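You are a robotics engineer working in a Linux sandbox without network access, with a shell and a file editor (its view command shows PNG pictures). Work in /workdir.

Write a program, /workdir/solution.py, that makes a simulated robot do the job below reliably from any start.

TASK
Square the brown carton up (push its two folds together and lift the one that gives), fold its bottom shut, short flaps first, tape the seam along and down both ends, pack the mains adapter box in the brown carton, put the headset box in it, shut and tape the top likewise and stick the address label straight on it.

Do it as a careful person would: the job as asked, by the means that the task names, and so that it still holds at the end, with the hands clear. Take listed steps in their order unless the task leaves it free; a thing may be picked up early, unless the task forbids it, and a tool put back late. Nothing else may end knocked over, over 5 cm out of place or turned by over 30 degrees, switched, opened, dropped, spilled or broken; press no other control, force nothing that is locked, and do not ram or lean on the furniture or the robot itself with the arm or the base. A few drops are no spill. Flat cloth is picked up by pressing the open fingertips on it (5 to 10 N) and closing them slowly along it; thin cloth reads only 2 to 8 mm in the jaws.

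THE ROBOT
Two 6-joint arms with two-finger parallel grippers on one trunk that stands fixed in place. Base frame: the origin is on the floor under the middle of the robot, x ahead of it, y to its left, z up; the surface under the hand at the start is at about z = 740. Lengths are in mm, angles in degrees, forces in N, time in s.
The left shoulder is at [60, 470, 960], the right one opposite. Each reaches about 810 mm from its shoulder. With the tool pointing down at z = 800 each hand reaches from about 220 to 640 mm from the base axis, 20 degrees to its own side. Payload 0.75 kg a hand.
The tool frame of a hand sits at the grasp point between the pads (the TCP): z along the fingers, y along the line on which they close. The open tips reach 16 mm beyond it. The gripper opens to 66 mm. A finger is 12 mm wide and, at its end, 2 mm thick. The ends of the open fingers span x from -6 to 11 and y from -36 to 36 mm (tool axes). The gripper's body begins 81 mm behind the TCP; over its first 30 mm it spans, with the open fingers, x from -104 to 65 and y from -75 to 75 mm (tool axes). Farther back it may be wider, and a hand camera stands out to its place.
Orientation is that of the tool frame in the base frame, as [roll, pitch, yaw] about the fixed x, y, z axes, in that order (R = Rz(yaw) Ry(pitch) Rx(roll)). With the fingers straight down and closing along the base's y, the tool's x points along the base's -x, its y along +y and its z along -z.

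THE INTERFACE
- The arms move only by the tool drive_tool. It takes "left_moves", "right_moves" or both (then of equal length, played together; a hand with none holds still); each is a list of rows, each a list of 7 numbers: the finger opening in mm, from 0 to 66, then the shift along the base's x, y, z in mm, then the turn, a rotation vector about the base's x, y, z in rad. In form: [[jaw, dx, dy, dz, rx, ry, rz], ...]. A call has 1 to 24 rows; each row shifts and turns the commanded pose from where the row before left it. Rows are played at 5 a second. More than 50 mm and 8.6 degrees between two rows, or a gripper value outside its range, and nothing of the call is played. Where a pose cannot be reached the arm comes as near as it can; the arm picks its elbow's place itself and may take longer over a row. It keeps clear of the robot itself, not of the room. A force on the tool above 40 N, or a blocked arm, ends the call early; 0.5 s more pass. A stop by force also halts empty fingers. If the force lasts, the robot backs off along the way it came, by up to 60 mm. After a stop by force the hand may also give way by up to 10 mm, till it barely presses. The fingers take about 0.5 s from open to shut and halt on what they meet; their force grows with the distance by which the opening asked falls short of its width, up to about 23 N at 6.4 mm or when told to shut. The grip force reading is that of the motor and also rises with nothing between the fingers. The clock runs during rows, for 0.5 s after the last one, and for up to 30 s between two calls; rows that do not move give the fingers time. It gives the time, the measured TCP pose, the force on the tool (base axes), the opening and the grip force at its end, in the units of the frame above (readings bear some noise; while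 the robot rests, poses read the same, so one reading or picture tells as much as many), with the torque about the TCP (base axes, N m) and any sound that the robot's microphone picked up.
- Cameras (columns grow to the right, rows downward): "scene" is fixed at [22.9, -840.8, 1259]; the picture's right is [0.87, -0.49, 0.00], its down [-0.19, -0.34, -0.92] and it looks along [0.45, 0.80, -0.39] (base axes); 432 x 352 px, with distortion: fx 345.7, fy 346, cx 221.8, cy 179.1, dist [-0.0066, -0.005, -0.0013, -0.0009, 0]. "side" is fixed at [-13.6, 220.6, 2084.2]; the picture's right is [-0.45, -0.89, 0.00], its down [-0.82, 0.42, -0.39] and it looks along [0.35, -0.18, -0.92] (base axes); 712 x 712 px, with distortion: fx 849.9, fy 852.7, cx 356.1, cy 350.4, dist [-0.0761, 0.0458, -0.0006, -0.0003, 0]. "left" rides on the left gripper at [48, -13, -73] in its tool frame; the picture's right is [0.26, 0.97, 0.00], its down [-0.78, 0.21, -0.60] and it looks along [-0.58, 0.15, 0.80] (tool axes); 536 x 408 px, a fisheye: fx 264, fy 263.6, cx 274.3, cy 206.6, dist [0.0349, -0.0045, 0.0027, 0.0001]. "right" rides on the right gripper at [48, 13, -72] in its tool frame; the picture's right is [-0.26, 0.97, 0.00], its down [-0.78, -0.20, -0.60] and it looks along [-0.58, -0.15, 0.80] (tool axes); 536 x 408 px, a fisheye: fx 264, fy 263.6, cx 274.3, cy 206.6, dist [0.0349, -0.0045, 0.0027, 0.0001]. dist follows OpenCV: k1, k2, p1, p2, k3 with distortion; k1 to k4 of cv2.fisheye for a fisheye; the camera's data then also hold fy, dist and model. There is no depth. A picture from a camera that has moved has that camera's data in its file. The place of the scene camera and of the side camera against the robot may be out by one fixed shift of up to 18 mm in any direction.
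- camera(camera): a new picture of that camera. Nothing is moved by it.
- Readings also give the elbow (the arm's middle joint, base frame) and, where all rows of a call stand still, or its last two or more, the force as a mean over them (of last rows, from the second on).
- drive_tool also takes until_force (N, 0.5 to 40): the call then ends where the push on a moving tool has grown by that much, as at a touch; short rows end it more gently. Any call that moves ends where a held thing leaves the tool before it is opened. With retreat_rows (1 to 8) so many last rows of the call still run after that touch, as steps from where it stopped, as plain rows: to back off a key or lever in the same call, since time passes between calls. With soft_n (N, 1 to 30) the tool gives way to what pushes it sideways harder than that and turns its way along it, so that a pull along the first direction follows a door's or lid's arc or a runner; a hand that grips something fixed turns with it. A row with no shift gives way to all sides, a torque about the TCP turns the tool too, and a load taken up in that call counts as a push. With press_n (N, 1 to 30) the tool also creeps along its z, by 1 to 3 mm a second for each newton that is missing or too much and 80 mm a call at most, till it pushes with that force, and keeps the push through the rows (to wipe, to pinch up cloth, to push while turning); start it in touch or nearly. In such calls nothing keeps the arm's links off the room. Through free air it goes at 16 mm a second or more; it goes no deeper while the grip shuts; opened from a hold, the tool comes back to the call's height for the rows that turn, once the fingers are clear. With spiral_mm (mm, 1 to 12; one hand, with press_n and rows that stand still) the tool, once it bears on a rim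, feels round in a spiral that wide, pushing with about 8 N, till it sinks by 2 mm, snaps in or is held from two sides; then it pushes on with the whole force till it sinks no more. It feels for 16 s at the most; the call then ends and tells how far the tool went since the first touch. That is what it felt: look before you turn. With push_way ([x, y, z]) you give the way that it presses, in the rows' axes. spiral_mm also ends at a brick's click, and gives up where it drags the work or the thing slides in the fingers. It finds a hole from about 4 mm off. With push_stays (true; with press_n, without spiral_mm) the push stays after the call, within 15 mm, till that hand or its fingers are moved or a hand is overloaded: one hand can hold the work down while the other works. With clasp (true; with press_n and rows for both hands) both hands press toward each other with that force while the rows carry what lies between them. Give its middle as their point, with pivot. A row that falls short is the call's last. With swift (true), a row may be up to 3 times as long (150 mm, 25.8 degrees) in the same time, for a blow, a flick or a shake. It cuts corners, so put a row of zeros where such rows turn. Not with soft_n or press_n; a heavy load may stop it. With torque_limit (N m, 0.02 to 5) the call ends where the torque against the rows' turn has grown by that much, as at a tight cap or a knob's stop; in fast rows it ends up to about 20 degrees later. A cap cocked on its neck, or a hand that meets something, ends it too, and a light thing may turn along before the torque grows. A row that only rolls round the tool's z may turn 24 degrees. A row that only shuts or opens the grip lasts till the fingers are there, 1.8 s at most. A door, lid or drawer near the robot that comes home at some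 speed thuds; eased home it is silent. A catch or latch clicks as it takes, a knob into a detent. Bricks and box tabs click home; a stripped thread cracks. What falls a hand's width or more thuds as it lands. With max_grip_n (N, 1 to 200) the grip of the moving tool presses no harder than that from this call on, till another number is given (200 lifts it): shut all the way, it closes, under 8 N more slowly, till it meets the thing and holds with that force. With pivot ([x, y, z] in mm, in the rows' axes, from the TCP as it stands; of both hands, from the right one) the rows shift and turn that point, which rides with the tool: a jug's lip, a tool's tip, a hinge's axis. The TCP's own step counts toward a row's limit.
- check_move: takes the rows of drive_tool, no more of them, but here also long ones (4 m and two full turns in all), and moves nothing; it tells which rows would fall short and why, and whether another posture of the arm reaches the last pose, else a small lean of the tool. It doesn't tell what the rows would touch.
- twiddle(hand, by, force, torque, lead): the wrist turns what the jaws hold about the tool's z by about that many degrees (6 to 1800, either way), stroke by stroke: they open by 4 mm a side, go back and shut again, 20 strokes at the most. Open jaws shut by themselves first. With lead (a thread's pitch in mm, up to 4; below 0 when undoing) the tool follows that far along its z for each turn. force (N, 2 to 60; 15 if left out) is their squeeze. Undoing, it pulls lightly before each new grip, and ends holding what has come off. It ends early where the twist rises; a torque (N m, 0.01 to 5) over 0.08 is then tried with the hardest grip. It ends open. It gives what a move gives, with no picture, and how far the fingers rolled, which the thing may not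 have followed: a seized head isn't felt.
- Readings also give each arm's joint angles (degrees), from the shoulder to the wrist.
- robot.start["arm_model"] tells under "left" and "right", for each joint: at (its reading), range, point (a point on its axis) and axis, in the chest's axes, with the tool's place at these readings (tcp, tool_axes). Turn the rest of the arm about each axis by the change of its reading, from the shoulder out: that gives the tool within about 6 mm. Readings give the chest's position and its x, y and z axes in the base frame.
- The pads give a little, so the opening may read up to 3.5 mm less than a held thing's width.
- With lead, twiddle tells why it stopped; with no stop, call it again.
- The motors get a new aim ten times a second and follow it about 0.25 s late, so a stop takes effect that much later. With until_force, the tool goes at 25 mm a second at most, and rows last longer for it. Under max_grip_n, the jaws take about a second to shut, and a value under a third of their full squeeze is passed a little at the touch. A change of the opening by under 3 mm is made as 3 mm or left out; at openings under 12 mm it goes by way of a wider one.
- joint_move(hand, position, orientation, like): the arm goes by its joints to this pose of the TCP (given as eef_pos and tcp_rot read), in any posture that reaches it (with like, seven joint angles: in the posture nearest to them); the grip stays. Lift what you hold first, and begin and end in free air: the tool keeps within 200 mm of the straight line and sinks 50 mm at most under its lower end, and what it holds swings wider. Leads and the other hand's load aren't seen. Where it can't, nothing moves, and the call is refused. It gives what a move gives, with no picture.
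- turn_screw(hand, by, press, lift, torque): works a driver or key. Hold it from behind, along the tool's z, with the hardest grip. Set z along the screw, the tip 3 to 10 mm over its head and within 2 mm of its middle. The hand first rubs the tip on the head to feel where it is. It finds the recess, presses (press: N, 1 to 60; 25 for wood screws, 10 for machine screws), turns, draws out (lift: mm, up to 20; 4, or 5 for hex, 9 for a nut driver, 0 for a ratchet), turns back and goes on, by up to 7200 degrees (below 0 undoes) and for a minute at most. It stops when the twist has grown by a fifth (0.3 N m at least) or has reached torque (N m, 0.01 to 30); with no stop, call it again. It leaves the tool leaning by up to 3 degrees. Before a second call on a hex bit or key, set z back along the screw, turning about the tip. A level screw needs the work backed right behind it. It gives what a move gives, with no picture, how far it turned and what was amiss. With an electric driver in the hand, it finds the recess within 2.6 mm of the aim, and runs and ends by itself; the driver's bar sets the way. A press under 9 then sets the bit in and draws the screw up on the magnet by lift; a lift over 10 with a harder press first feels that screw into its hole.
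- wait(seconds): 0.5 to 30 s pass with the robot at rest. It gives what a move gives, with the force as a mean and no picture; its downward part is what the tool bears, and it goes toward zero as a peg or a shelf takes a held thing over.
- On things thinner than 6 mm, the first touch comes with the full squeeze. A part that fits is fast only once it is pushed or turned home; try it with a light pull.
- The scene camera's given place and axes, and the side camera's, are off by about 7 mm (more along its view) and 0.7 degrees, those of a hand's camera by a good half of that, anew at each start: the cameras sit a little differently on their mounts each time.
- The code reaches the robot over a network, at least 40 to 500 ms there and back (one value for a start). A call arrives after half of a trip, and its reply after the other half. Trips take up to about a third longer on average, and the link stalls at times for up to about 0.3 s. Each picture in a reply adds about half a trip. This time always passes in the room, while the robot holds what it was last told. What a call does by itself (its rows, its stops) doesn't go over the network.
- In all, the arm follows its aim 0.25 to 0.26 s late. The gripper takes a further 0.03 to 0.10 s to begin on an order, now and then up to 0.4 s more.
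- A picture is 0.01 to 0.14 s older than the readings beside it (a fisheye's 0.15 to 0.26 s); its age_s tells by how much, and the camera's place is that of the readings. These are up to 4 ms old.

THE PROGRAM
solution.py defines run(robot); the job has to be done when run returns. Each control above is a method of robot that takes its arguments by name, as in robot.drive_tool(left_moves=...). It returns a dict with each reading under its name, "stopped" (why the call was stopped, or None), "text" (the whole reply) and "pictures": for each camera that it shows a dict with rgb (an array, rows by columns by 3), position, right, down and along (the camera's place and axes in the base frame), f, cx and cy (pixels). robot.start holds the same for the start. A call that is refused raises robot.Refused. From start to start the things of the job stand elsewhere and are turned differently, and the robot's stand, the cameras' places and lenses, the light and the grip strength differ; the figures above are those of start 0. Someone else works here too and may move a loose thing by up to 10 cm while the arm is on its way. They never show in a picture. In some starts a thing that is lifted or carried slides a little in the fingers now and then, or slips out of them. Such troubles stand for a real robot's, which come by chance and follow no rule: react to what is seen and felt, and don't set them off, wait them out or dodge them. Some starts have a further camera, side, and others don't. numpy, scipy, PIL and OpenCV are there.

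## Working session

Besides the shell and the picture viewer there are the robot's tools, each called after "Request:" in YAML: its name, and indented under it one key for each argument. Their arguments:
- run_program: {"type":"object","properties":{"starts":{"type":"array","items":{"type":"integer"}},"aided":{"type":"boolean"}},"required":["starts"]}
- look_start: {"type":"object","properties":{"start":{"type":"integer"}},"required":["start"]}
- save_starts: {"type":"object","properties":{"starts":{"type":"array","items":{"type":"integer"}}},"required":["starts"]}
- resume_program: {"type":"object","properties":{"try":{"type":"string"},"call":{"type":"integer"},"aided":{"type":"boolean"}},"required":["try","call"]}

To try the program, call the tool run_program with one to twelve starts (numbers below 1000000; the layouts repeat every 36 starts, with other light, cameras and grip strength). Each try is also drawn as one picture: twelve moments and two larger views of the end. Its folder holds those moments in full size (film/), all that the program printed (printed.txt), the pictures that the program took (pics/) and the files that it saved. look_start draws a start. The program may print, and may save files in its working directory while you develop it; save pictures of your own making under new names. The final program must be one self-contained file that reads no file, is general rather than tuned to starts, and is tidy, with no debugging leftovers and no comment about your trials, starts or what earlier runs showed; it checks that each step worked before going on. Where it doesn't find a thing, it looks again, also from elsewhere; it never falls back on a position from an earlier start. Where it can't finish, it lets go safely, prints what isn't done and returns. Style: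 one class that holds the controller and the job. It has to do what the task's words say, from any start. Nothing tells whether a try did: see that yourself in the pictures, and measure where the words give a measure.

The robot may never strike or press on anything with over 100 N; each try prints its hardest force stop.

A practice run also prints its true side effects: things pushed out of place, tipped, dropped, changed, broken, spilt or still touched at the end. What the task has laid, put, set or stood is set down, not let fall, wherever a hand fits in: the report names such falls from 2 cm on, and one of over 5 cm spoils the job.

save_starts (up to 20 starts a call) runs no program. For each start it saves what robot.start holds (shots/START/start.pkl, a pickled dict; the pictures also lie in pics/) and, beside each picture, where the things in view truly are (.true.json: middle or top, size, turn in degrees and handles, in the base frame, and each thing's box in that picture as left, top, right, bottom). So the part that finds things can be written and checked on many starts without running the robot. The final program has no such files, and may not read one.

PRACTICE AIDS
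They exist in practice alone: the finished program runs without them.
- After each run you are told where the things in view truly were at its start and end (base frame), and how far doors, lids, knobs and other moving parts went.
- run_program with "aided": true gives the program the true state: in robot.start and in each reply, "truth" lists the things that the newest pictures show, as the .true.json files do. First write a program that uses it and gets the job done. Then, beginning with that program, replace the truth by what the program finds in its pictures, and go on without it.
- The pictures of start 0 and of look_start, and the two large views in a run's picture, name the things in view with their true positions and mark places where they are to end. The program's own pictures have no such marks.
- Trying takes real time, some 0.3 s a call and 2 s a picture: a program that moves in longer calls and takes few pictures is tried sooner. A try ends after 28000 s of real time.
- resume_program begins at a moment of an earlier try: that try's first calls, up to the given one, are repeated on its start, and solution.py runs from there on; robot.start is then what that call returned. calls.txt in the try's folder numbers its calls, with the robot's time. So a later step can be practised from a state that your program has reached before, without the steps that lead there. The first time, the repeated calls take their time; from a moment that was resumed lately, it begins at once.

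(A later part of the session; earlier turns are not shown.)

```bash
cd /workdir; sed -n 450,775p src/main.py
```

```text
    # ---------------------------------------------------------------- seeing

    def set_up_camera(self, hand):
        picture = self.robot.start["pictures"][hand]
        axes = Rotation.from_euler("xyz", self.robot.start[hand + "_tcp_rot"], degrees=True).as_matrix()
        self.mount[hand] = (axes.T @ (vec(*picture["position"]) - self.robot.start[hand + "_eef_pos"]),
                            axes.T @ np.array([picture["right"], picture["down"], picture["along"]]).T)
        lens = np.array([[picture["f"], 0, picture["cx"]], [0, picture["fy"], picture["cy"]], [0, 0, 1]])
        pinhole = np.array([[FOCAL, 0, CENTRE[0]], [0, FOCAL, CENTRE[1]], [0, 0, 1]])
        self.lens[hand] = cv2.fisheye.initUndistortRectifyMap(lens, vec(*picture["dist"]), EYE, pinhole, PICTURE,
                                                              cv2.CV_16SC2)

    def viewpoint(self, hand, target, yaw, tilt, distance, roll=0):
        """A pose from which the hand's camera sees a target clear of the fingers."""
        camera = target - distance * lean(heading(yaw), tilt)
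        outward = (camera - SHOULDER[hand]) * vec(1, 1, 0)
        camera -= unit(outward) * max(0, norm(outward) - math.sqrt(560 ** 2 - (camera[2] - 830) ** 2))
        axes = frame(target - camera, -heading(yaw)) @ rot(Z, roll) @ rot(Y, 15)
        return self.pose(camera, axes, 66, part=self.mount[hand][0])

    def snap(self, *hands):
        """New views: hue (log red and blue over green) and log brightness, each against the table's."""
        self.settle()
        views = []
        for hand in hands:
            rgb = self.robot.camera(camera=hand)["pictures"][hand]["rgb"]
            views.append(self.develop(hand, rgb, self.joints(hand) - self.offset[hand]))
        return views

    def develop(self, hand, rgb, read):
        flat = cv2.remap(np.ascontiguousarray(rgb), *self.lens[hand], cv2.INTER_LINEAR)
        red, green, blue = cv2.split(np.log(cv2.GaussianBlur(flat.astype(np.float32), (0, 0), 0.8) + 4))
        hue = np.stack([red - green, blue - green, np.maximum(np.maximum(red, green), blue)])
        if hand not in self.tint:
            lit = hue[:, hue[2] > np.percentile(hue[2], 45)]
            tint = np.median(lit[:, abs(lit[0] - np.percentile(lit[0], 14)) < 0.02], 1)
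            for _ in range(4):
                tint = np.median(lit[:, np.hypot(lit[0] - tint[0], lit[1] - tint[1]) < 0.08], 1)
            self.tint[hand] = tint.astype(np.float32)[:, None, None]
        return {"hand": hand, "read": read, "hue": hue - self.tint[hand], "colour": None}

    @staticmethod
    def colour(view, name):
        """A map that is 1 where a view has a colour, -1 where it has not and 0 on the dark robot."""
        def vivid(strength, least):
            nearby = cv2.dilate(np.where(light > -1.5, strength, 0), np.ones((7, 7), np.uint8))
            return strength - np.maximum(least, 0.4 * nearby)

        if view["colour"] != name:
            r, b, light = view["hue"]
            leads = {"table": lambda: (0.1 - r, r + 0.3, 0.13 - b, b + 0.2),
                     "card": lambda: (r - b - 0.31, 0.12 - b, r - 0.12),
                     "blue": lambda: (b - r - 0.3, b - 0.2),
                     "teal": lambda: (vivid(np.minimum(b - 0.8 * r, 8 * b), 0.12), 0.4 - b),
                     "pink": lambda: (vivid(np.minimum(r - 0.19, 1.5 * (b - 0.15)), 0.1),),
                     "dark": lambda: (-0.3 * (light + 0.7),),
                     "white": lambda: (light / 2 + 0.02, (r + b - 0.1) / 1.5, r + 0.1, 0.35 - r, b + 0.03, 0.35 - b)}[name]()
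            level = np.clip(10 * np.minimum.reduce(leads), -1, 1)
            if name in ("teal", "pink", "white"):
                level = cv2.morphologyEx(level, cv2.MORPH_CLOSE, cv2.getStructuringElement(cv2.MORPH_ELLIPSE, (9, 9)))
            if name in ("teal", "pink"):
                level[(level < 0) & (light > 0.2) & (b > 0.08) & (abs(r - 0.1) < 0.22)] = 0
            if name not in ("white", "dark"):
                level[(light < -1.9) | ((light < -0.5) & (abs(r - 0.19) < 0.13) & (abs(b - 0.15) < 0.17))] = 0
            view.update(colour=name, level=level)
        return view["level"]

    def eye(self, view, error=np.zeros(12)):
        """A view's camera position and axes, given further errors of the joints and of the mount."""
        hand = view["hand"]
        position, axes = self.tool(hand, view["read"] + self.offset[hand] + error[:6])
        place, turn = self.remounted(hand, error[6:])
        return position + axes @ place, axes @ turn

    def remounted(self, hand, error):
        """A camera's place and axes on its hand, shifted and turned about the fingertips."""
        place, turn = self.mount[hand]
        twist = rot(error[3:], norm(error[3:]))
        return TIP + twist @ (place - TIP) + error[:3], twist @ turn

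    @staticmethod
    def project(points, eye, wobble=np.zeros(6)):
        seen = (points - eye[0]) @ eye[1] @ rot(wobble[3:], norm(wobble[3:])) + wobble[:3]
        return np.clip(CENTRE + FOCAL * seen[:, :2] / np.maximum(seen[:, 2:], 5), -4000, 4000)

    @staticmethod
    def outlines(parts, pixels):
        """For each colour of a shape: its silhouette, and the corners round each of its parts."""
        result, first = {}, 0
        for colour, part in parts:
            hull = first + cv2.convexHull(pixels[first:first + len(part)].astype(np.float32), returnPoints=False)[:, 0]
            if colour not in result:
                result[colour] = np.zeros(PICTURE[::-1], np.uint8), []
            cv2.fillConvexPoly(result[colour][0], np.round(8 * pixels[hull]).astype(np.int32), 1, shift=3)
            result[colour][1].append(hull)
            first += len(part)
        return result

    def coverage(self, views, parts):
        """Pixels of a shape's silhouette that have its colour, less those that have not."""
        points, total = np.vstack([part for _, part in parts]), 0
        for view in views:
            for colour, (mask, _) in self.outlines(parts, self.project(points, self.eye(view))).items():
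                total += cv2.mean(self.colour(view, colour), mask)[0] * cv2.countNonZero(mask)
        return total

    def edges(self, view, parts, pixels, reach):
        """Samples along a silhouette: two corners, the blend, the normal, and the way to the seen edge."""
        samples = []
        for colour, (mask, hulls) in self.outlines(parts, pixels).items():
            a, b = np.concatenate(hulls), np.concatenate([np.roll(hull, -1) for hull in hulls])
            length = np.hypot(*(pixels[b] - pixels[a]).T)
            count = np.minimum(length / 7 + 0.7, 80).astype(int)
            k = np.repeat(np.arange(len(a)), count)
            t = ((np.arange(len(k)) - (np.cumsum(count) - count)[k] + 0.5) / count[k])[:, None]
            a, b = a[k], b[k]
            point = pixels[a] * (1 - t) + pixels[b] * t
            normal = (pixels[b] - pixels[a])[:, ::-1] * (1, -1) / length[k, None]
            keep = np.flatnonzero((np.abs(point - CENTRE) < CENTRE - 6).all(1))
            for way in (2, 5):
                beyond = np.round(point[keep] + way * normal[keep]).astype(int)
                keep = keep[mask[beyond[:, 1], beyond[:, 0]] == 0]
            if not len(keep):
                continue
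            steps = np.arange(-reach - 3, reach + 4)
            line = (point[keep, None] + steps[:, None] * normal[keep, None]).astype(np.float32)
            level = cv2.remap(self.colour(view, colour), line, None, cv2.INTER_LINEAR)
            inner, outer = level[:, 3:-4], level[:, 4:-3]
            crossing = (inner > 0) & (outer <= 0) & (level[:, :-7] > 0.3) & (level[:, 7:] < -0.3)
            way = np.where(crossing, steps[3:-4] + inner / np.maximum(inner - outer, 1e-6), np.inf)
            way = way[np.arange(len(way)), np.abs(way).argmin(1)]
            known = np.isfinite(way) | (np.abs(level[:, [reach, reach + 6]]) > 0.3).all(1)
            samples.append(np.column_stack([a[keep], b[keep], t[keep], normal[keep], way])[known])
        return np.vstack(samples) if samples else np.zeros((0, 6))

    def fit(self, views, shape, guess, spread, reaches=(24, 14, 8, 5, 4, 4), eye=None, wobble=1):
        """Fit shape(values) to the edges in the views. Gives the values, and how many edge samples
        agree with them and what share that is."""
        size = len(guess)
        spread = np.r_[spread, np.tile(wobble * WOBBLE, len(views))]
        guess, moved = np.r_[guess, np.zeros(6 * len(views))], np.zeros(len(spread))
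        for reach in reaches:
            values = guess + moved * spread
            trials = np.vstack([values + 0.01 * np.diag(spread), values])
            parts = shape(values[:size])
            clouds = [np.vstack([part for _, part in shape(trial[:size])]) for trial in trials[:size]]
            cloud, slopes, ways, looked = np.vstack([part for _, part in parts]), [], [], 0
            for i, view in enumerate(views):
                own = slice(size + 6 * i, size + 6 * i + 6)
                camera = eye(view, values) if eye else self.eye(view)
                pixels = self.project(cloud, camera, values[own])
                samples = self.edges(view, parts, pixels, reach)
                looked += len(samples)
                samples = samples[np.isfinite(samples[:, 5])]
                a, b, t = samples[:, 0].astype(int), samples[:, 1].astype(int), samples[:, 2:3]
                slope = np.zeros((len(samples), len(values)))
                for j in (*range(size), *range(own.start, own.stop)):
                    shift = self.project(clouds[j] if j < size else cloud, eye(view, trials[j]) if eye else camera,
                                         trials[j, own]) - pixels
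                    slope[:, j] = 100 * ((shift[a] * (1 - t) + shift[b] * t) * samples[:, 3:5]).sum(1)
                slopes.append(slope)
                ways.append(samples[:, 5])
            slope, way, step = np.vstack(slopes), np.concatenate(ways), np.zeros(len(values))
            for scale in (reach, reach / 2, reach / 3, reach / 4):
                weighted = slope.T / (1 + ((way - slope @ step) / scale) ** 2) / max(2, reach / 2) ** 2
                step = np.linalg.solve(weighted @ slope + np.eye(len(values)), weighted @ way - moved)
            moved += step
        agree = int((np.abs(way - slope @ step) < 2).sum())
        return (guess + moved * spread)[:size], agree, agree / max(looked, 1)

    def locate(self, views, shape, guesses, spread, tries=3):
        """The best fit that starts from one of the most promising guesses."""
        guesses = sorted(guesses, key=lambda guess: -self.coverage(views, shape(guess)))[:tries]
        fits = [self.fit(views, shape, guess, spread) for guess in guesses]
        return max(fits, key=lambda fit: fit[1] * fit[2] ** 2, default=(None, 0, 0))

    def blobs(self, views, colour, z, least, most):
        """The middles of patches of a colour that, at height z, have an area within bounds."""
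        found = []
        for view in views:
            count, _, stats, middles = cv2.connectedComponentsWithStats((self.colour(view, colour) > 0).astype(np.uint8))
            position, axes = self.eye(view)
            for area, middle in zip(stats[1:count, 4], middles[1:]):
                ray = axes @ np.r_[(middle - CENTRE) / FOCAL, 1]
                if area > 60 and ray[2] < -0.4:
                    depth = (z - position[2]) / ray[2]
                    point = (position + depth * ray)[:2]
                    if (least < area * (depth / FOCAL) ** 2 / -ray[2] < most and 170 < point[0] < 800
                            and -800 < point[1] < 520 and all(norm(point - other) > 25 for other in found)):
                        found.append(point)
        return found

    def carton_shape(self, carton):
        """The carton's walls and flaps; with no top height it lies on a long wall."""
        x, y, yaw, skew = carton[:4]
        long, short = 110 * X, 75 * heading(skew)
        corners, unit_block, parts = (-long - short, long - short, long + short, short - long), grid(*[(0, 1)] * 3), []
        for i, fold in enumerate(carton[4:8]):
            a, b, half = corners[i], corners[(i + 1) % 4], 46.5 if i % 2 else 50.5
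            run = unit(b - a)
            out = cross(run, Z)
            wall = np.array([b - a + 2 * run, 3.5 * out, (2 * half + (5 * (i % 2) + 1) * (self.top == UPRIGHT)) * -Z])
            parts.append(a - run + half * Z + unit_block @ wall)
            for up, angle in ((Z, fold), (-Z, 0))[:1 if self.top == UPRIGHT else 2]:
                face = cos(angle) * out + sin(angle) * up
                flap = np.array([b - a - 7 * run, 3.5 * face, 75 * (cos(angle) * up - sin(angle) * out)])
                parts.append(a + 3.5 * run + 1.75 * (out - face) + half * up + unit_block @ flap)
        if self.top == UPRIGHT:
            parts.append(corners[0] - 51 * Z + unit_block @ np.array([2 * long, 2 * short, 3.5 * Z]))
        if self.top is None:
            axes, middle = rot(Z, yaw) @ rot(X, 90), vec(x, y, TABLE + 3.5 + 75 * sin(skew))
        else:
            axes, middle = rot(Z, yaw), vec(x, y, self.top - 50.5)
        return [("card", middle + part @ axes.T) for part in parts]

    @staticmethod
    def thing_shape(name, place, floor=TABLE):
        if name == GUN:
            return [("blue", placed(part, place, GUN_Z)) for part in GUN_PARTS]
        if name == LABEL:
            return [("white", placed(grid((-57, 57), (-38, 38), (0,)), place, LABEL_Z + floor - TABLE))]
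        colour, size = BOXES[name]
        return [(colour, placed(grid((-0.5, 0.5), (-0.5, 0.5), (0, 1)) * size, place, floor))]

    def find(self, name, views, near=None, floor=TABLE):
        """The place of a box, the label or the gun in these views, or None."""
        def shape(place):
            return self.thing_shape(name, place, floor)

        if near is not None:
            place, agree, share = self.fit(views, shape, near, vec(20, 20, 12))
            if agree > 15 and share > 0.75:
                return place
        if name == GUN:
            guesses = [np.r_[middle - (rot(Z, yaw) @ vec(35, 10, 0))[:2], yaw]
                       for middle in self.blobs(views, "blue", GUN_Z + 24, 1500, 6000) for yaw in range(-180, 180, 10)]
        else:
            colour, z = ("white", LABEL_Z + floor - TABLE) if name == LABEL else (BOXES[name][0], floor + 25)
            guesses = [np.r_[middle, yaw] for middle in self.blobs(views, colour, z, 2000, 12000)
                       for yaw in range(-90, 90, 15)]
        if near is not None:
            guesses = [guess for guess in guesses if norm(guess[:2] - near[:2]) < 180]
        place, agree, share = self.locate(views, shape, guesses, vec(20, 20, 12), 6 if name == LABEL else 3)
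        return place if agree > 15 and share > 0.6 else None

    def calibrate(self, views):
        """Find the errors of the joint readings and camera mounts from views of the flat carton."""
        def shape(values):
            return self.carton_shape(np.r_[values[:3], 2, np.zeros(4)])

        def eye(view, values):
            return self.eye(view, values[3:15] if view["hand"] == "left" else values[15:27])

        for hand in HANDS:
            shift, agree, _ = self.fit(
                [view for view in views if view["hand"] == hand],
                lambda _: [("dark", FINGER_END), ("dark", FINGER_END * vec(1, -1, 1))], np.zeros(3), vec(4, 4, 4),
                (30, 24, 14, 8, 5, 4), lambda _, values: self.remounted(hand, np.r_[values[:3], 0, 0, 0]), 0.05)
            self.expect(agree > 100, f"the {hand} camera does not show the fingers")
            self.mount[hand] = self.remounted(hand, np.r_[shift, 0, 0, 0])
        errors = vec(1.2, 0.4, 0.5, 3, 3, 3, 0.4, 0.4, 0.4, 0.4, 0.4, 0.4)
        values, agree, share = self.fit(views, shape, np.r_[self.carton[:3], np.zeros(24)],
                                        np.r_[40, 40, 10, errors, errors], (50, 40, 28, 18, 12, 8, 5, 4, 4), eye)
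        self.expect(agree > 200 and share > 0.7, "the flat carton's outline is not clear")
        for hand, error in zip(HANDS, values[3:].reshape(2, 12)):
            self.mount[hand] = self.remounted(hand, error[6:])
            self.offset[hand], self.aim[hand] = self.offset[hand] + error[:6], self.aim[hand] + error[:6]
        self.assume(np.r_[values[:3], 2], None)

    def find_flat_carton(self, views):
        def shape(place):
            return self.carton_shape(np.r_[place, 2, np.zeros(4)])

        guesses = [np.r_[middle + shift, yaw] for middle in self.blobs(views, "card", TABLE, 20000, 130000)
                   for shift in grid((-40, 0, 40), (-40, 0, 40)) for yaw in range(-170, 0, 20)]
        self.expect(guesses, "the carton is not in view")
        self.assume(np.r_[max(guesses, key=lambda guess: self.coverage(views, shape(guess))), 2], None)

    def map_table(self, views):
        """Find the table's front edge, its bare parts and the foot of what stands at its back."""
        cells, votes = grid(XS, YS, (TABLE,)), []
        for view in views:
            eye = self.eye(view)
            pixels = np.where(((cells - eye[0]) @ eye[1][:, 2:] > 20), self.project(cells, eye), -9)
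            votes.append(cv2.remap(self.colour(view, "table"), pixels.reshape(len(XS), -1, 2).astype(np.float32), None,
                                   cv2.INTER_LINEAR))
        votes = np.array(votes)
        bare = cv2.morphologyEx((votes.max(0) > 0.5).astype(np.uint8), cv2.MORPH_OPEN, np.ones((3, 3), np.uint8))
        columns = bare.sum(0) > 8
        self.expect(columns.any(), "the table is not in view")
        self.edge = float(np.percentile(XS[bare.argmax(0)][columns], 30))
        near = {name: (np.hypot(*(cells[:, :2] - place[:2]).T) < (75 if name in BOXES else 110)).reshape(bare.shape)
                for name, place in self.things.items()}
        corners = np.vstack([part for _, part in self.carton_shape(self.carton)])[:, :2]
        outline = cv2.convexHull(((corners - (XS[0], YS[0])) / 10)[:, ::-1].round().astype(np.int32))
        under = cv2.fillConvexPoly(np.zeros_like(bare), outline, 1) > 0
        hidden = (bare == 0) & ~under & (votes.sum(0) < -0.5) & (XS[:, None] > self.edge + 300) & columns
        self.bare = bare > 0
        for name, covered in near.items():
            hidden &= ~covered
            self.bare |= covered & ~under & (XS[:, None] > self.edge) & columns & (name in BOXES)
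        hidden = cv2.morphologyEx(hidden.astype(np.uint8), cv2.MORPH_OPEN, np.ones((5, 7), np.uint8))
        self.backdrop = np.where(hidden.any(0), XS[hidden.argmax(0)] - 5, 1000)

    def survey(self):
        """Look over the table, calibrate the arms on the flat carton and find the things."""
        views = []
        for hand in HANDS:
            self.anchor(hand, self.viewpoint(hand, vec(420, -190 * SIDE[hand], TABLE), 15 * SIDE[hand], 15, 410))
        views += self.snap(*HANDS)
        self.find_flat_carton(views)
        middle = self.at(0, 0, 0)
        for left, right in (((vec(560, 100, TABLE), -30, 25, 400), (vec(470, -520, TABLE), 0, 15, 400)),
                            ((middle, -80, 42, 420), (vec(640, -330, TABLE), 15, 32, 400)),
                            ((vec(620, -60, TABLE), -35, 42, 430), (middle, 85, 42, 420)),
                            ((middle, -50, 32, 380, 55), (middle, 75, 35, 400, -55)),
                            ((middle, -85, 38, 400, -50), (middle, 40, 25, 360, 50))):
            self.swing(self.viewpoint("left", *left), self.viewpoint("right", *right))
            views += self.snap(*HANDS)
        self.calibrate(views)
        for name in (ADAPTER, HEADSET, LABEL, GUN):
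            place = self.find(name, views)
            if place is not None:
                self.things[name] = place
        self.map_table(views)
```

```bash
cd /workdir; sed -n 867,1086p src/main.py; sed -n 1150,1258p src/main.py
```

```text
    def push_folds(self, twist, height=2.6, force=19):
        """Push the folds together and lift the right one till the walls part, then open them wide.
        Only a push that runs between the two layers parts them, so it is made with the fingertips'
        corners: the left ones on the table, turned by a twist, the right ones at a height above it.
        Gives how much nearer the hands came: hardly if the carton stayed flat, much if a fold got away."""
        floor = dict.fromkeys(HANDS, 0)

        def at_fold(hand, skew, push, out=0, up=0):
            if hand == "left":
                toward, point = heading(self.carton[2] + twist), self.at(-186 - out, 0, 3 + up * (up > 9))
                tilt, jaw = 22 + skew / 20 + abs(twist) / 5, 0
                load = max(0.8 * push, push - 2.5) * self.along - min(push, 4.5) * Z
            else:
                toward, point = -self.along, self.at(35 + 151 * cos(skew) + out, 0, 3.6 + 148 * sin(skew) + up)
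                tilt, jaw, load = 22, 66, -push * self.along
            return self.pose(point + floor[hand] * Z, frame(lean(toward, tilt), toward), jaw, load, CORNER)

        def span():
            return norm(self.fingertip("left") - self.fingertip("right"))

        self.swing(*(at_fold(hand, 0, 0, 14, 110) for hand in HANDS))
        self.glance()
        self.both(at_fold, [(0, 0, 11, 14)], step=25)
        floor = dict.fromkeys(HANDS, -1)
        self.both(at_fold, [(0, 0, 9)] * 2, step=4)
        if self.trial is None:
            floor = {hand: -1 - 2.5 * (self.reading[hand + "_ft_force"][2] < 12) for hand in HANDS}
            self.both(at_fold, [(0, 0, 9)] * 2)
            floor = {hand: self.fingertip(hand)[2] - TABLE - 2.2 for hand in HANDS}
            self.expect(max(floor.values()) < 7, "a hand cannot get down to the table")
        self.both(at_fold, [(0, 0, 8, height), (0, 0, 3, height), (0, 0, 3, height)], step=3)
        wanted = floor["right"] + TABLE + 2.2 + height
        for _ in range(0 if self.trial else 5):
            error = wanted - self.fingertip("right")[2]
            if abs(error) < 0.4:
                break
            floor["right"] += 0.8 * error
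            self.move(right=[at_fold("right", 0, 0, 3, height)] * 2)
        self.both(at_fold, [(0, 0, -1, height), (0, 5, -1, height), (0, 9, -1, height)], step=3)
        flat = span()
        self.both(at_fold, [(4, 11), (5, force), (5, force), (10, force), (16, 0.75 * force), (28, 11)], step=6)
        shrink = 16 if self.trial else flat - span()
        parted = 6 < shrink < 28
        if parted:
            self.both(at_fold, [(36, 8), (45, 7, 0, -3), (60, 6, 0, -5), (75, 5, 0, -6), (65, 3, 0, -5), (50, 1),
                                (40, 0, 4), (28, 0, 16, 15)], step=10)
        elif shrink <= 6:
            self.both(at_fold, [(2, 7), (2, 0, 2), (2, 0, 14, 15)], step=10)
        else:
            self.both(at_fold, [(28, 0, 16, 15)], step=10)
        self.both(at_fold, [(20, 0, 30, 130)])
        if parted:
            self.assume(np.r_[self.at(-8, 0, 0)[:2], self.carton[2], 26], None)
        return shrink

    def stand_motion(self, grasp, to=None):
        """Pinch the raised fold, roll the carton in the air and stand it with its bottom flaps up."""
        slope, inward = grasp
        skew, hold = self.carton[3], frame(vec(cos(inward), -sin(inward), 0), Y)
        hinge, fold = self.at(-110 - 75 * cos(skew), 0, 0), self.at(110 + 71 * cos(skew), 0, 146 * sin(skew) + 3)

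        def lying(angle):
            toward = -cos(angle) * self.along - sin(angle) * Z
            return np.array([toward, -self.across, cross(self.across, toward)]).T

        def raised(angle):
            return hinge - 370 * lying(angle)[:, 0]

        def grip(point, axes, jaw, back=0):
            return self.pose(point + axes @ vec(14, 15, 0), axes @ hold, jaw, part=back * Z)

        self.swing(right=grip(fold + 70 * Z, lying(slope), 66, 70))
        self.move(right=[grip(fold, lying(slope), 66, 50), grip(fold, lying(slope), 66)], step=18)
        self.move(right=[grip(fold + 10 * Z, lying(slope - 2), 30), grip(raised(17) - 8 * self.along, lying(24), 0)]
                  + [grip(raised(20), lying(20), 0)] * 3, step=10)
        self.expect(self.trial or self.gap("right") > 3, "the raised fold is not between the fingers")
        self.held["right"] = CARTON
        lifted, standing = lying(5), np.array([Y, Z, X]).T
        halfway = Rotation.from_rotvec(rotvec(standing @ lifted.T) / 2).as_matrix() @ lifted
        self.move(right=grip(raised(20) + 80 * Z, lifted, 0), step=20)
        if to is None:
            return
        foot = vec(to[0], to[1] - 185, SLEEVE - 50.5)
        self.move(right=[grip(foot + 110 * Z, halfway, 0), grip(foot + 60 * Z, standing, 0)], step=20)
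        self.move(right=[grip(foot - 3 * Z, standing, jaw) for jaw in (0, 0, 12, 20, 30, 45, 66)], step=8)
        self.held["right"] = None
        self.assume(np.r_[to[:2], -97, 17], SLEEVE)
        self.move(right=[grip(foot, standing, 66, 60), grip(foot + 130 * Z, standing, 66, 80)], step=20)

    def square_motion(self, to):
        """Take the standing sleeve by its short flaps and shear it past square, so that it stays open."""
        def pinch(hand, middle, yaw, skew, jaw, up=0, out=0):
            side, short = SIDE[hand], heading(yaw + skew)
            point = vec(*middle, SLEEVE + 43) + side * (
                110 * heading(yaw) - (55 if hand == "left" else 42) * short + out * cross(short, Z))
            return self.pose(point, frame(lean(short, 30 * (hand == "left")), -short), jaw, part=TIP + up * Z)

        self.swing(*(pinch(hand, self.carton[:2], *self.carton[2:4], 44, 90, 8) for hand in HANDS))
        self.glance(skew=5)
        now, place = (self.carton[:2], *self.carton[2:4]), to[:2]
        self.both(pinch, [(*now, 44, 45, 8)])
        self.both(pinch, [(*now, 44, 0, 8), (*now, 20, 0, 2)] + [(*now, 0)] * 3, step=10)
        self.expect(self.trial or min(map(self.gap, HANDS)) > 0.8, "a short flap is not between the fingers")
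        stages = [((now[0] + place) / 2, -90, 50), (place, -90, 90), (place + (0, 15), -95, 140), (place, -80, 100),
                  (place, to[2] - 4, 72)]
        self.both(pinch, [(*stage, 0) for stage in stages], turn=5)
        self.both(pinch, [(*stages[-1], 40)] * 2 + [(*stages[-1], 40, 70)])
        for middle, yaw, skew in stages:
            self.assume(np.r_[middle, yaw, skew], SLEEVE)

    # ---------------------------------------------------------------- flaps

    def fold_short_flaps(self, to):
        """Pinch both short flaps, bring the carton square to its place, and push them in past level."""
        def on_flap(hand, carton, fold, jaw, tilt=0, radius=46, up=0, centred=False):
            side, short = SIDE[hand], heading(carton[2] + carton[3])
            inward = -side * cross(short, Z)
            if centred:
                fold = self.carton[6 - side]
            point = (vec(*carton[:2], self.top + up) + side * (110 * heading(carton[2]) + 8 * short)
                     + (radius * sin(fold) - 2 * cos(fold)) * inward + (radius * cos(fold) + 2 * sin(fold)) * Z)
            axes = frame(lean(inward, tilt), -short)
            return self.pose(point, axes, jaw, part=TIP - side * Y * (2 if centred else max(jaw, 4) / 2))

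        self.swing(*(on_flap(hand, self.carton, 0, 56, 0, 46, 70, True) for hand in HANDS))
        self.glance()
        now, square = self.carton, np.r_[to, 94 if self.top == SLEEVE else 90]
        self.both(on_flap, [(now, 0, jaw, 0, 46, 0, True) for jaw in (56, 20, 0, 0, 0)], step=15)
        self.expect(self.trial or min(map(self.gap, HANDS)) > 0.8, "a short flap is not between the fingers")
        self.both(on_flap, [(square, 0, 0)], step=15, turn=4)
        self.both(on_flap, [(square, *stage) for stage in (
            (6, 0, -3), (14, 0, -3), (22, 8, 0), (30, 16, 4), (38, 24, 10), (46, 34, 16, 48), (55, 44, 22, 50),
            (65, 50, 28, 52), (80, 50, 34, 54), (95, 50, 34, 54), (110, 50, 34, 54))], step=8)
        self.both(on_flap, [(square, 80, 50, 34, 54), (square, 55, 50, 30, 56), (square, 25, 50, 20, 100)], step=15)
        self.assume(np.r_[to[:2], to[2] + 3, 88, now[4], 56, now[6], 56], self.top)

    def on_long_flap(self, side, a, fold, radius):
        """A point on the far (side 1) or near (side -1) long flap."""
        return self.at(a, side * (75 - radius * sin(fold) + 2 * cos(fold)), 3 + radius * cos(fold) + 2 * sin(fold))

    def pinch_long_flap(self, side, fold, jaw, roll, down=0, back=0):
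        tilt = 42 if self.top == SLEEVE and side > 0 else 28
        axes = rot(self.along, side * roll) @ frame(lean(self.along, tilt), -self.along)
        return self.pose(self.on_long_flap(side, -84, fold, 52), axes, jaw, -down * Z, TIP + 2 * side * Y + back * Z)

    def fold_long_flaps(self):
        """The left hand bends each long flap over in a pinch, while the right keeps down first the short flaps
        and then the far one. The left hand ends astride the seam and holds them all shut."""
        def over_short_flaps(z, jaw, a, back=0, roll=16):
            axes = rot(Z, -4) @ rot(self.along, roll) @ frame(lean(-self.along, 34), -self.across)
            return self.pose(self.at(-a, 4, z), axes, jaw, part=TIP + Y * (jaw / 2 + 1) + back * Z)

        def on_far_flap(fold, up=0, force=0):
            return self.pose(self.on_long_flap(1, 50, fold, 50) + up * Z, frame(lean(-self.along, 20), -self.along), 0,
                             -force * Z)

        def on_near_flap(fold, up=0, force=0):
            point = self.on_long_flap(-1, -50, fold, 64 - fold / 5) - self.at(0, 0, 0)
            return self.astride_seam(-50, point[2] + up, force, b=point @ self.across + 29)

        def pinch(side, *stages, step=8):
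            self.move([self.pinch_long_flap(side, *stage) for stage in stages], step=step)

        def take(side):
            self.swing(self.pinch_long_flap(side, self.carton[5 + side], 36, max(self.carton[5 + side], 0), 0, 80))
            self.glance(["left"], long=4)
            fold = self.carton[5 + side]
            pinch(side, *((fold, jaw, max(fold, 0), 0, back) for jaw, back in [(36, 60), (36, 0)] + [(0, 0)] * 4), step=15)
            self.expect(self.trial or self.gap("left") > 0.8, "a long flap is not between the fingers")

        def bend(side, *folds):
            pinch(side, *((fold, 0, min(fold + 4, 58), 1.5 + fold / 15) for fold in folds if fold > self.carton[5 + side]))
            self.expect(self.trial or (self.lag("left")[2] > -11 and self.gap("left") < 8), "a long flap is jammed")

        near, far = self.carton[4:8:2]
        pinched = far < 38
        if pinched:
            take(1)
            if max(near, far) < 25:
                self.swing(right=over_short_flaps(110, 64, 52))
                self.move(right=over_short_flaps(50, 64, 60))
                self.move(right=[over_short_flaps(z, 64, a, 0, roll) for z, a, roll in
                                 ((25, 59, 16), (0, 55, 16), (-10, 52, 19), (-22, 48, 24))], step=8)
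                bend(1, 10, 26, 42)
                self.move(right=[over_short_flaps(-8, 50, 20, 8, 19), over_short_flaps(5, 50, 10, 80)], step=15)
                self.move(right=over_short_flaps(30, 50, -60, 120))
            else:
                bend(1, 10, 26, 42)
            bend(1, 54, 65)
            far = 65
        self.swing(right=on_far_flap(far, 80))
        self.move(right=on_far_flap(far, 25))
        self.move(right=[on_far_flap(far, 2), on_far_flap(far, 2, 5)], step=8)
        if pinched:
            pinch(1, (65, 14, 58), (65, 14, 58), (65, 14, 58, 0, 25), (65, 14, 58, 0, 70), step=12)
        self.move(right=[on_far_flap((far + 90) / 2, 1, 7), on_far_flap(90, 0, 8)], step=8)
        self.expect(self.lag("right")[2] > -9, "the far flap does not go down")
        self.assume(np.r_[self.carton[:5], 90, 90, 90], self.top)
        if near < 28:
            take(-1)
            bend(-1, 10, 26, 42, 54, 68)
            pinch(-1, (50, 0, 50), (35, 0, 35), (35, 20, 35), (35, 20, 35), (35, 20, 35, 0, 70), step=12)
            self.assume(np.r_[self.carton[:4], 34, 90, 90, 90], self.top)
        self.swing(on_near_flap(self.carton[4], 70))
        self.glance(["left"], long=6)
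        near = min(self.carton[4], 90)
        self.move(on_near_flap(near, 20))
        self.move([on_near_flap(near + share * (90 - near), 1, 12.5 * share ** 0.3) for share in (0, 0.25, 0.5, 0.75, 1)], step=8)
        self.expect(norm(self.lag("left")) < 20 and self.lag("left")[2] > -9, "the near flap does not go down")
        self.ease("left")
        self.assume(np.r_[self.carton[:3], np.full(5, 90)], self.top)
        self.move(right=self.shifted("right", 30 * Z))
        self.move(right=self.shifted("right", 60 * self.along - 60 * self.across + 20 * Z))

    def astride_seam(self, a, z, force=0, b=0):
        return self.pose(self.at(a, b, z), frame(lean(self.along, 45), -self.along), 56, -force * Z)

    # ---------------------------------------------------------------- tape

    @staticmethod
    def roller(self, a, z, pitch, forward=0, down=0):
        """The gun's roller at a point of the seam, pressing along it and down, the gun pitched over it.
        On the end walls it leans a little across the seam, so that the pressure keeps its tail against the hand."""
        nose = cos(pitch) * self.along - sin(pitch) * Z
        slant, b = (np.interp(pitch, (35, 60, 95, 120), values) for values in ((5, 1, 1, 3), (10, 7, 6, 4)))
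        gun = np.array([nose, cross(nose, self.across), -self.across]).T @ rot(Y, slant)
        arm, force = gun @ (ROLLER - self.grip[0]), forward * self.along - down * Z
        axes = rot(self.across, cross(arm, force) @ self.across / 250) @ gun @ self.grip[1]
        return self.pose(self.at(a, b, z), axes, 0, force, axes.T @ arm)

    def tape_motion(self):
        """Roll up the right end, along the seam and down the left end, feeling for each, and tear the tape off."""
        miss, unstrained = np.zeros(2), self.gap("right")

        def roll(*stages, step):
            route, (*hold, force) = [self.roller(a + miss[0], z + miss[1], *rest) for a, z, *rest in stages], self.goal["left"]
            self.move([(*hold, force[2] * Z - waypoint[4] * (0.5, 0.5, 0)) for waypoint in route], route, step=step)

        def feel(axis, *stages):
            for repeat in range(3):
                roll(*(stages[-1:] * 2 if repeat else stages), step=8)
                lag = self.lag("right") @ (self.along, Z)[axis]
                if abs(lag) < 4 or self.gap("right") > unstrained + 1.5:
                    return
                miss[axis] -= np.clip(lag, -8, 8) * (repeat < 2)
            self.expect(abs(lag) < 10, "the roller does not meet the carton")

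        def from_afar(a, b, z, force=0):
            axes = frame(lean(rot(Z, -58) @ self.along, 48), -Z) @ rot(Z, 295)
            return self.pose(self.at(a, b, z), axes, 0, -force * Z)

        low, pitch = (-80, 30) if self.top == SLEEVE else (-74, 33)
        roll((150, -58, 124), step=30)
        feel(0, (125, -58, 124), (125, -58, 124, -8.5))
        roll((124, -2, 124, -8.5), (124, 12, 120, -3), (124, 32, 108), (94, 32, 94), step=6)
        feel(1, (94, 17, 90), (94, 16, 90, 0, 9))
        roll((min(102, 102 + self.lag("right") @ self.along), 16, 90, 0, 9), step=6)
        feel(1, (50, 15, 85, 0, 9))
        self.move([self.shifted("left", NOUGHT), self.shifted("left", 20 * Z), self.astride_seam(-70, 60, b=30)])
        self.swing(from_afar(-30, 53, 50))
        self.move([from_afar(-30, 53, 6), from_afar(-30, 53, 6, 9)], step=10)
        miss[0] = min(miss[0], 0)
        feel(1, (-30, 15, 76, 0, 9), (-80, 15, 70, 0, 9))
        roll((-106, 15, 68, 0, 9), (-110, 15, 66, 0, 3), (-138, 18, 45), (-138, -8, 30), step=6)
        self.move([from_afar(-30, 53, 6), from_afar(-30, 53, 22), from_afar(12, 12, 22), from_afar(12, 12, 6),
                   from_afar(12, 12, 6, 11)], step=12)
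        feel(0, (-125, -8, 30), (-125, -8, 30, 8.5))
        roll((-124, low, pitch, 8.5), step=6)
        roll((-130, low, pitch + 1), (-150, -60, 45), (-170, -20, 60), (-185, 40, 75), step=12)
        self.move([from_afar(12, 12, 6), from_afar(12, 12, 28)])
        self.move(self.shifted("left", vec(65, 180, 55)))
        roll((-100, 110, 85), step=30)

    # ---------------------------------------------------------------- turning over and packing

    def carry_motion(self, to):
        """Take the carton by its end walls between the fingers' edges and set it down at a place."""
        def clasp(hand, place, z, out, force=0):
            inward = -SIDE[hand] * heading(place[2])
            point = vec(*place[:2], self.top - 18 + z) - (113.5 + out) * inward
            return self.pose(point, frame(lean(inward, 20), -inward), 66, force * inward, -8 * X)

        self.swing(*(clasp(hand, self.carton, 90, 25) for hand in HANDS))
        self.glance()
        now = self.carton
        self.both(clasp, [(now, 0, 20)])
        self.both(clasp, [(now, 0, 0), (now, 0, 0, 5)], step=8)
        self.both(clasp, [(now, 8, 0, 5), (to, 8, 0, 5), (to, -2, 0, 5), (to, 0, 0), (to, 0, 20)], step=20, turn=4)
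        self.both(clasp, [(to, 90, 30)])
        self.assume(np.r_[to[:3], now[3:]], self.top)

    def flip_motion(self):
        """Clasp the end walls between shut fingertips and roll the carton over onto its taped bottom."""
        def clasp(hand, z, roll, out, force=0, pitch=14):
            inward, up = -SIDE[hand] * self.along, rot(self.along, -roll) @ Z
            pitch *= cos(roll)
            point = vec(*self.carton[:2], z) - (113.5 + give + out) * inward
            return self.pose(point, frame(cos(pitch) * inward - sin(pitch) * up, cross(self.along, up)), 0, force * inward)

        give, squeeze = 0, 12
        self.swing(*(clasp(hand, 940, 0, 40, 0, 30) for hand in HANDS))
        self.both(clasp, [(835, 0, 20)])
        self.both(clasp, [(835, 0, 0), (835, 0, 0, squeeze)], step=8)
        give = np.clip((self.lag("left") - self.lag("right")) @ self.along / 2, -6, 3)
        self.held = dict.fromkeys(HANDS, CARTON)
        self.both(clasp, [(835, 0, 0, squeeze), (865, 0, 0, squeeze, 10), (930, 0, 0, squeeze, 0)], step=12)
        self.both(clasp, [(930, roll, 0, squeeze, 0) for roll in range(15, 181, 15)])
        self.both(clasp, [(854, 180, 0, squeeze, 10)], step=20)
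        self.both(clasp, [(821, 180, 0, squeeze)], step=8)
        self.held = dict.fromkeys(HANDS)
        self.both(clasp, [(824, 180, 0), (824, 180, 20), (948, 180, 50, 0, 30)])
        self.assume(np.r_[self.carton[:3], 90], UPRIGHT)

    def splay_motion(self):
        """Bend both long flaps outward to make room for a hand between them."""
        def pinch(hand, fold, jaw, back=0, force=0):
            side = SIDE[hand]
            outward, toward = side * self.across, -side * self.along
            point = self.at(side * 15, side * 77, 3) + 50 * (cos(fold) * Z + sin(fold) * outward)
            axes = rot(cross(Z, outward), 0.7 * fold) @ frame(lean(toward, 30), -toward)
            return self.pose(point, axes, jaw, force * (cos(fold) * outward - sin(fold) * Z), TIP + back * Z)

        self.swing(*(pinch(hand, 0, 40, 80) for hand in HANDS))
        self.glance()
        self.both(pinch, [(0, 40), (0, 0), (0, 0), (0, 0)], step=15)
        self.both(pinch, [(15, 0, 0, 4), (30, 0, 0, 6), (42, 0, 0, 6), (30, 0, 0, 3), (16, 0), (16, 30), (16, 30)], step=8)
        self.both(pinch, [(16, 30, 80)])
        self.assume(np.r_[self.carton[:4], -15, 0, -15, 0], UPRIGHT)
```

```bash
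cd /workdir; sed -n 1320,1370p src/main.py; sed -n 1403,1437p src/main.py; sed -n 1490,1631p src/main.py; awk 'length>120' src/main.py | wc -l
```

```text
    @staticmethod
    def on_label(point, yaw, pitch, twist, jaw):
        """The left hand's flat pinch on the end of a label that points along yaw."""
        axes = frame(cos(pitch) * heading(yaw) - sin(pitch) * Z, heading(yaw - 90))
        return Packer.pose(point, axes @ rot(Y, twist), jaw)

    def at_feeder(self, grasp, back, up, jaw):
        place, (twist, pitch) = self.things[LABEL], grasp
        yaw = wrap(place[2], 180)
        return self.on_label(vec(*place[:2], LABEL_Z + up) - (39 + back) * heading(yaw), yaw, pitch, twist, jaw)

    def pull_label(self, grasp):
        wide = 16 + grasp[1] / 2
        self.swing(self.at_feeder(grasp, 50, 65, wide))
        self.move(self.at_feeder(grasp, 34, 4, wide))
        self.move([self.at_feeder(grasp, 0, 0, jaw) for jaw in (wide, 0, 0, 0, 0)], step=8)
        self.held["left"], self.label_pulled = LABEL, True
        self.move(self.at_feeder(grasp, 30, 10, 0), step=6)
        self.move(self.at_feeder(grasp, 40, 100, 0), step=10)

    def lay_label(self, twist):
        """Touch the label's free end down, lower the rest onto the carton and let go while a finger holds it."""
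        middle = -0.9 * abs(twist)

        def held(rise, pitch, jaw=0, up=0, back=0):
            point = self.at(middle + 57 - 96 * cos(rise) - back, -30, 5 + 96 * sin(rise) + up)
            return self.on_label(point, self.carton[2], pitch, twist, jaw)

        self.swing(held(25, 10, 0, 60), self.finger_on_top(150, -30, 120))
        self.move(held(25, 10, 0, 8), step=10)
        self.move([held(25, 10), held(18, 12), held(10, 17), held(3, 23)], step=6)
        self.expect(norm(self.lag("left")) < 15, "the label cannot be lowered")
        self.move(right=self.finger_on_top(middle + 10, -30, 40))
        self.move(right=[self.finger_on_top(middle + 10, -30, 5, force) for force in (0, 8)], step=8)
        self.held["left"] = None
        self.move([held(3, 23, 5, 2)] * 3 + [held(3, 23, 5, 2, 35)], step=6)
        self.move(held(3, 23, 5, 60, 70))
        self.move(right=[self.finger_on_top(middle + 10, -30, z) for z in (5, 22)], step=10)
        self.press_label(middle, -30)

    def finger_on_top(self, a, b, z, force=0, jaw=0):
        return self.pose(self.at(a, b, z), frame(lean(-self.along, 25), self.along), jaw, -force * Z)

    def press_label(self, a, b):
        for spot in a + vec(45, 15, -15, -45):
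            self.move(right=[self.finger_on_top(spot, b, z, force, 50) for z, force in
                             ((22, 0), (5, 0), (5, 10), (5, 0), (22, 0))], step=12)
        self.move(right=self.finger_on_top(40, b, 110))

    # ---------------------------------------------------------------- where to do what

    def make_plan(self):
        """Choose where each part of the job is done. Gives the room that it takes till the boxes are packed."""
        def closing(place):
            self.fold_short_flaps(place)
            self.fold_long_flaps()
            self.grip = self.gun_grip(53, -47, 2)
            self.swing(right=self.roller(200, 20, 85))
            self.tape_motion()
            self.grip = None

        def bottom(place):
            self.assume(np.r_[place[:2], place[2] - 4, 74], SLEEVE)
            closing(place)

        def packing(place):
            self.assume(np.r_[self.plan["bottom"], np.full(5, 90)], SLEEVE)
            self.carry_motion(place)
            self.flip_motion()
            self.splay_motion()
            for name in BOXES:
                self.trial["cost"] += min(PARKING, self.pick_cost(name))
                self.pack_motion(name)

        def top(place):
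            self.assume(np.r_[self.plan["packing"], 90, -15, 0, -15, 0], UPRIGHT)
            closing(place)

        closings = self.places(range(-220, 31, 25), range(-52, -35, 4))
        packings = self.places(range(-160, 81, 30), range(-106, -57, 8))
        rooms = [self.settle_on("bottom", closings, bottom, vec(370, -95, -48), vec(25, 25, 3), parking=PARKING),
                 self.settle_on("packing", packings, packing, vec(370, -40, -82), vec(30, 40, 8), parking=PARKING / 2),
                 self.plan_opening(parking=PARKING)]
        self.settle_on("top", closings, top, vec(370, -95, -48), vec(25, 25, 3), ignore=BOXES)
        return np.vstack(rooms + [self.plan_standing(self.plan["opening"][:3], parking=PARKING)])

    def stand_carton(self):
        if self.top is None:
            if self.carton[3] <= 14:
                self.open_carton()
            self.plan_standing(0)
            self.swing(self.rest_pose("left"))
            self.stand_motion(self.fold_grasp(), self.plan["standing"])
        self.look_at_carton(skew=8)

    def square_carton(self):
        self.square_motion(self.plan["bottom"])
        self.look_at_carton(skew=10)
        self.expect(self.carton[3] > 60, "the carton does not stay open")

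    def shut_short_flaps(self, place):
        self.fold_short_flaps(place)
        self.look_at_carton(skew=5, long=4, short=12)
        self.expect(min(self.carton[5::2]) > 40, "a short flap does not stay in")

    def tape_tint(self, views, points):
        """How much more orange the carton is at each of some points than to both sides of it."""
        tints = []
        for view in views:
            orange = cv2.blur(view["hue"][0] - view["hue"][1], (3, 3))
            card = np.where(self.colour(view, "card") > 0.5, orange, np.nan).astype(np.float32)
            pixels = np.array([self.project(points + b * self.across, self.eye(view)) for b in (0, 45, -45)])
            seen = cv2.remap(card, pixels.astype(np.float32), None, cv2.INTER_NEAREST, borderValue=np.nan)
            tints.append(seen[0] - np.fmin(seen[1], seen[2]))
        return np.fmax.reduce(tints)

    def inspect_tape(self):
        """Look at both ends. Gives the tape's tint along the seam and down the left and right end."""
        self.swing(*(self.viewpoint(hand, self.at(80 * SIDE[hand], 0, -15), self.carton[2] + turn, 50, 330)
                     for hand, turn in zip(HANDS, (0, 150))))
        views = self.snap(*HANDS)
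        carton, agree, share = self.fit_carton(views, long=6, short=0.1)
        self.expect(agree > 80 and share > 0.7, "the taped carton does not look as it should")
        self.assume(carton, self.top)
        seam = self.tape_tint(views, np.array([self.at(a, 0, 5) for a in range(-100, 101, 10)]))
        return [seam] + [self.tape_tint([view], np.array([self.at(side * 113.5, 0, -z) for z in range(5, 86, 5)]))
                         for view, side in zip(views, (-1, 1))]

    def is_taped(self):
        seam, *ends = self.inspect_tape()
        return (min(self.carton[4::2]) > 72 and (seam > 0.2).sum() >= 19
                and all((end[:8] > 0.2).sum() >= 7 for end in ends))

    def shut_and_tape(self):
        if self.top not in self.taped or not self.is_taped():
            self.fold_long_flaps()
            self.look_at_carton(["right"], long=8, short=0.1)
            self.expect(min(self.carton[4::2]) > 72, "a long flap is not down")
            self.take_gun()
            self.swing(right=self.roller(200, 20, 85))
            self.measure_grip()
            self.tape_motion()
            self.taped.add(self.top)
            self.put_gun_back()
            self.expect(self.is_taped(), "the tape does not run along the seam and down both ends")
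        if self.gun_astray:
            self.take_gun()
            self.put_gun_back()
            self.expect(not self.gun_astray, "the tape gun is not back in its place")

    def turn_over(self):
        if self.top == SLEEVE:
            self.carry_motion(self.plan["packing"])
            self.look_at_carton(short=0.1)
            self.flip_motion()
        self.look_at_carton()

    def open_mouth(self):
        self.splay_motion()
        self.look_at_carton(long=10)

    def is_packed(self, name):
        self.swing(self.viewpoint("left", self.at(0, 0, -60), self.carton[2], 10, 330))
        middles = self.blobs(self.snap("left"), BOXES[name][0], TABLE + 40, 1000, 12000)
        return any((np.abs((middle - self.carton[:2]) @ rot(Z, self.carton[2])[:2, :2]) < (100, 65)).all() for middle in middles)

    def pack(self, name):
        self.swing(right=self.rest_pose("right"))
        if self.held["left"] != name:
            if self.is_packed(name):
                return
            self.take_box(name, [BEHIND[name]])
        self.pack_motion(name)
        self.expect(self.is_packed(name), f"the {name} is not in the carton")
        del self.things[name]
        self.look_at_carton(long=5)

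    def label_grasp(self):
        """The twist and pitch of the pinch with which the label is best pulled and laid, and what that costs."""
        laying = {twist: self.rehearse(lambda: self.lay_label(twist))[0] for twist in range(-40, 41, 10)}
        return self.choose(grid(laying, (15, 22, 29, 36)), self.pull_label,
                           lambda grasp: laying[grasp[0]] + abs(grasp[0]) / 5 + (grasp[1] - 15) / 3,
                           ignore=[LABEL], with_carton=True)

    def make_room_for_label(self):
        """Carry the carton aside if it stands in the way of the hand that fetches the label."""
        def motion(place):
            if place is not here:
                self.trial["cost"] += 5
                self.carry_motion(place)
            self.assume(self.carton, self.top)
            self.trial["cost"] += self.label_grasp()[1]

        here = self.carton[:3]
        self.settle_on("labelling", [here, *self.places(range(-240, 1, 40), (-60, -45))], motion, here, vec(40, 40, 15))
        if self.plan["labelling"] is not here:
            self.carry_motion(self.plan["labelling"])
            self.look_at_carton(long=1, short=0.1)

    def label_on_carton(self):
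        """Where the label lies on the carton, as (a, b, turn), if it does."""
        views = self.look_at_carton(long=1, short=0.1)
        place = self.find(LABEL, views, np.r_[self.at(-10, -30, 0)[:2], self.carton[2]], TABLE + UPRIGHT + 5 - LABEL_Z)
        if place is not None:
            a, b, turn = (place - self.carton[:3]) @ rot(Z, self.carton[2])
            if abs(a) < 100 and abs(b) < 65:
                return a, b, wrap(turn, 180)
        return None

    def stick_label(self):
        if not self.label_pulled:
            self.make_room_for_label()
        self.swing(right=self.rest_pose("right"))
        if not self.label_pulled:
            self.close_in(LABEL, "left", lambda: self.at_feeder(self.label_grasp()[0], 60, 65, 66))
            self.plan["label"] = self.label_grasp()[0]
            self.pull_label(self.plan["label"])
        laid = self.held["left"] == LABEL
        if laid:
            self.lay_label(self.plan["label"][0])
        place = self.label_on_carton()
        self.label_pulled = place is not None
        self.expect(place is not None, "the label is not on the carton")
        if not laid:
            self.swing(right=self.finger_on_top(*place[:2], 110))
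            self.press_label(*place[:2])
        self.expect(abs(place[2]) < 8, "the label is askew")

19
```

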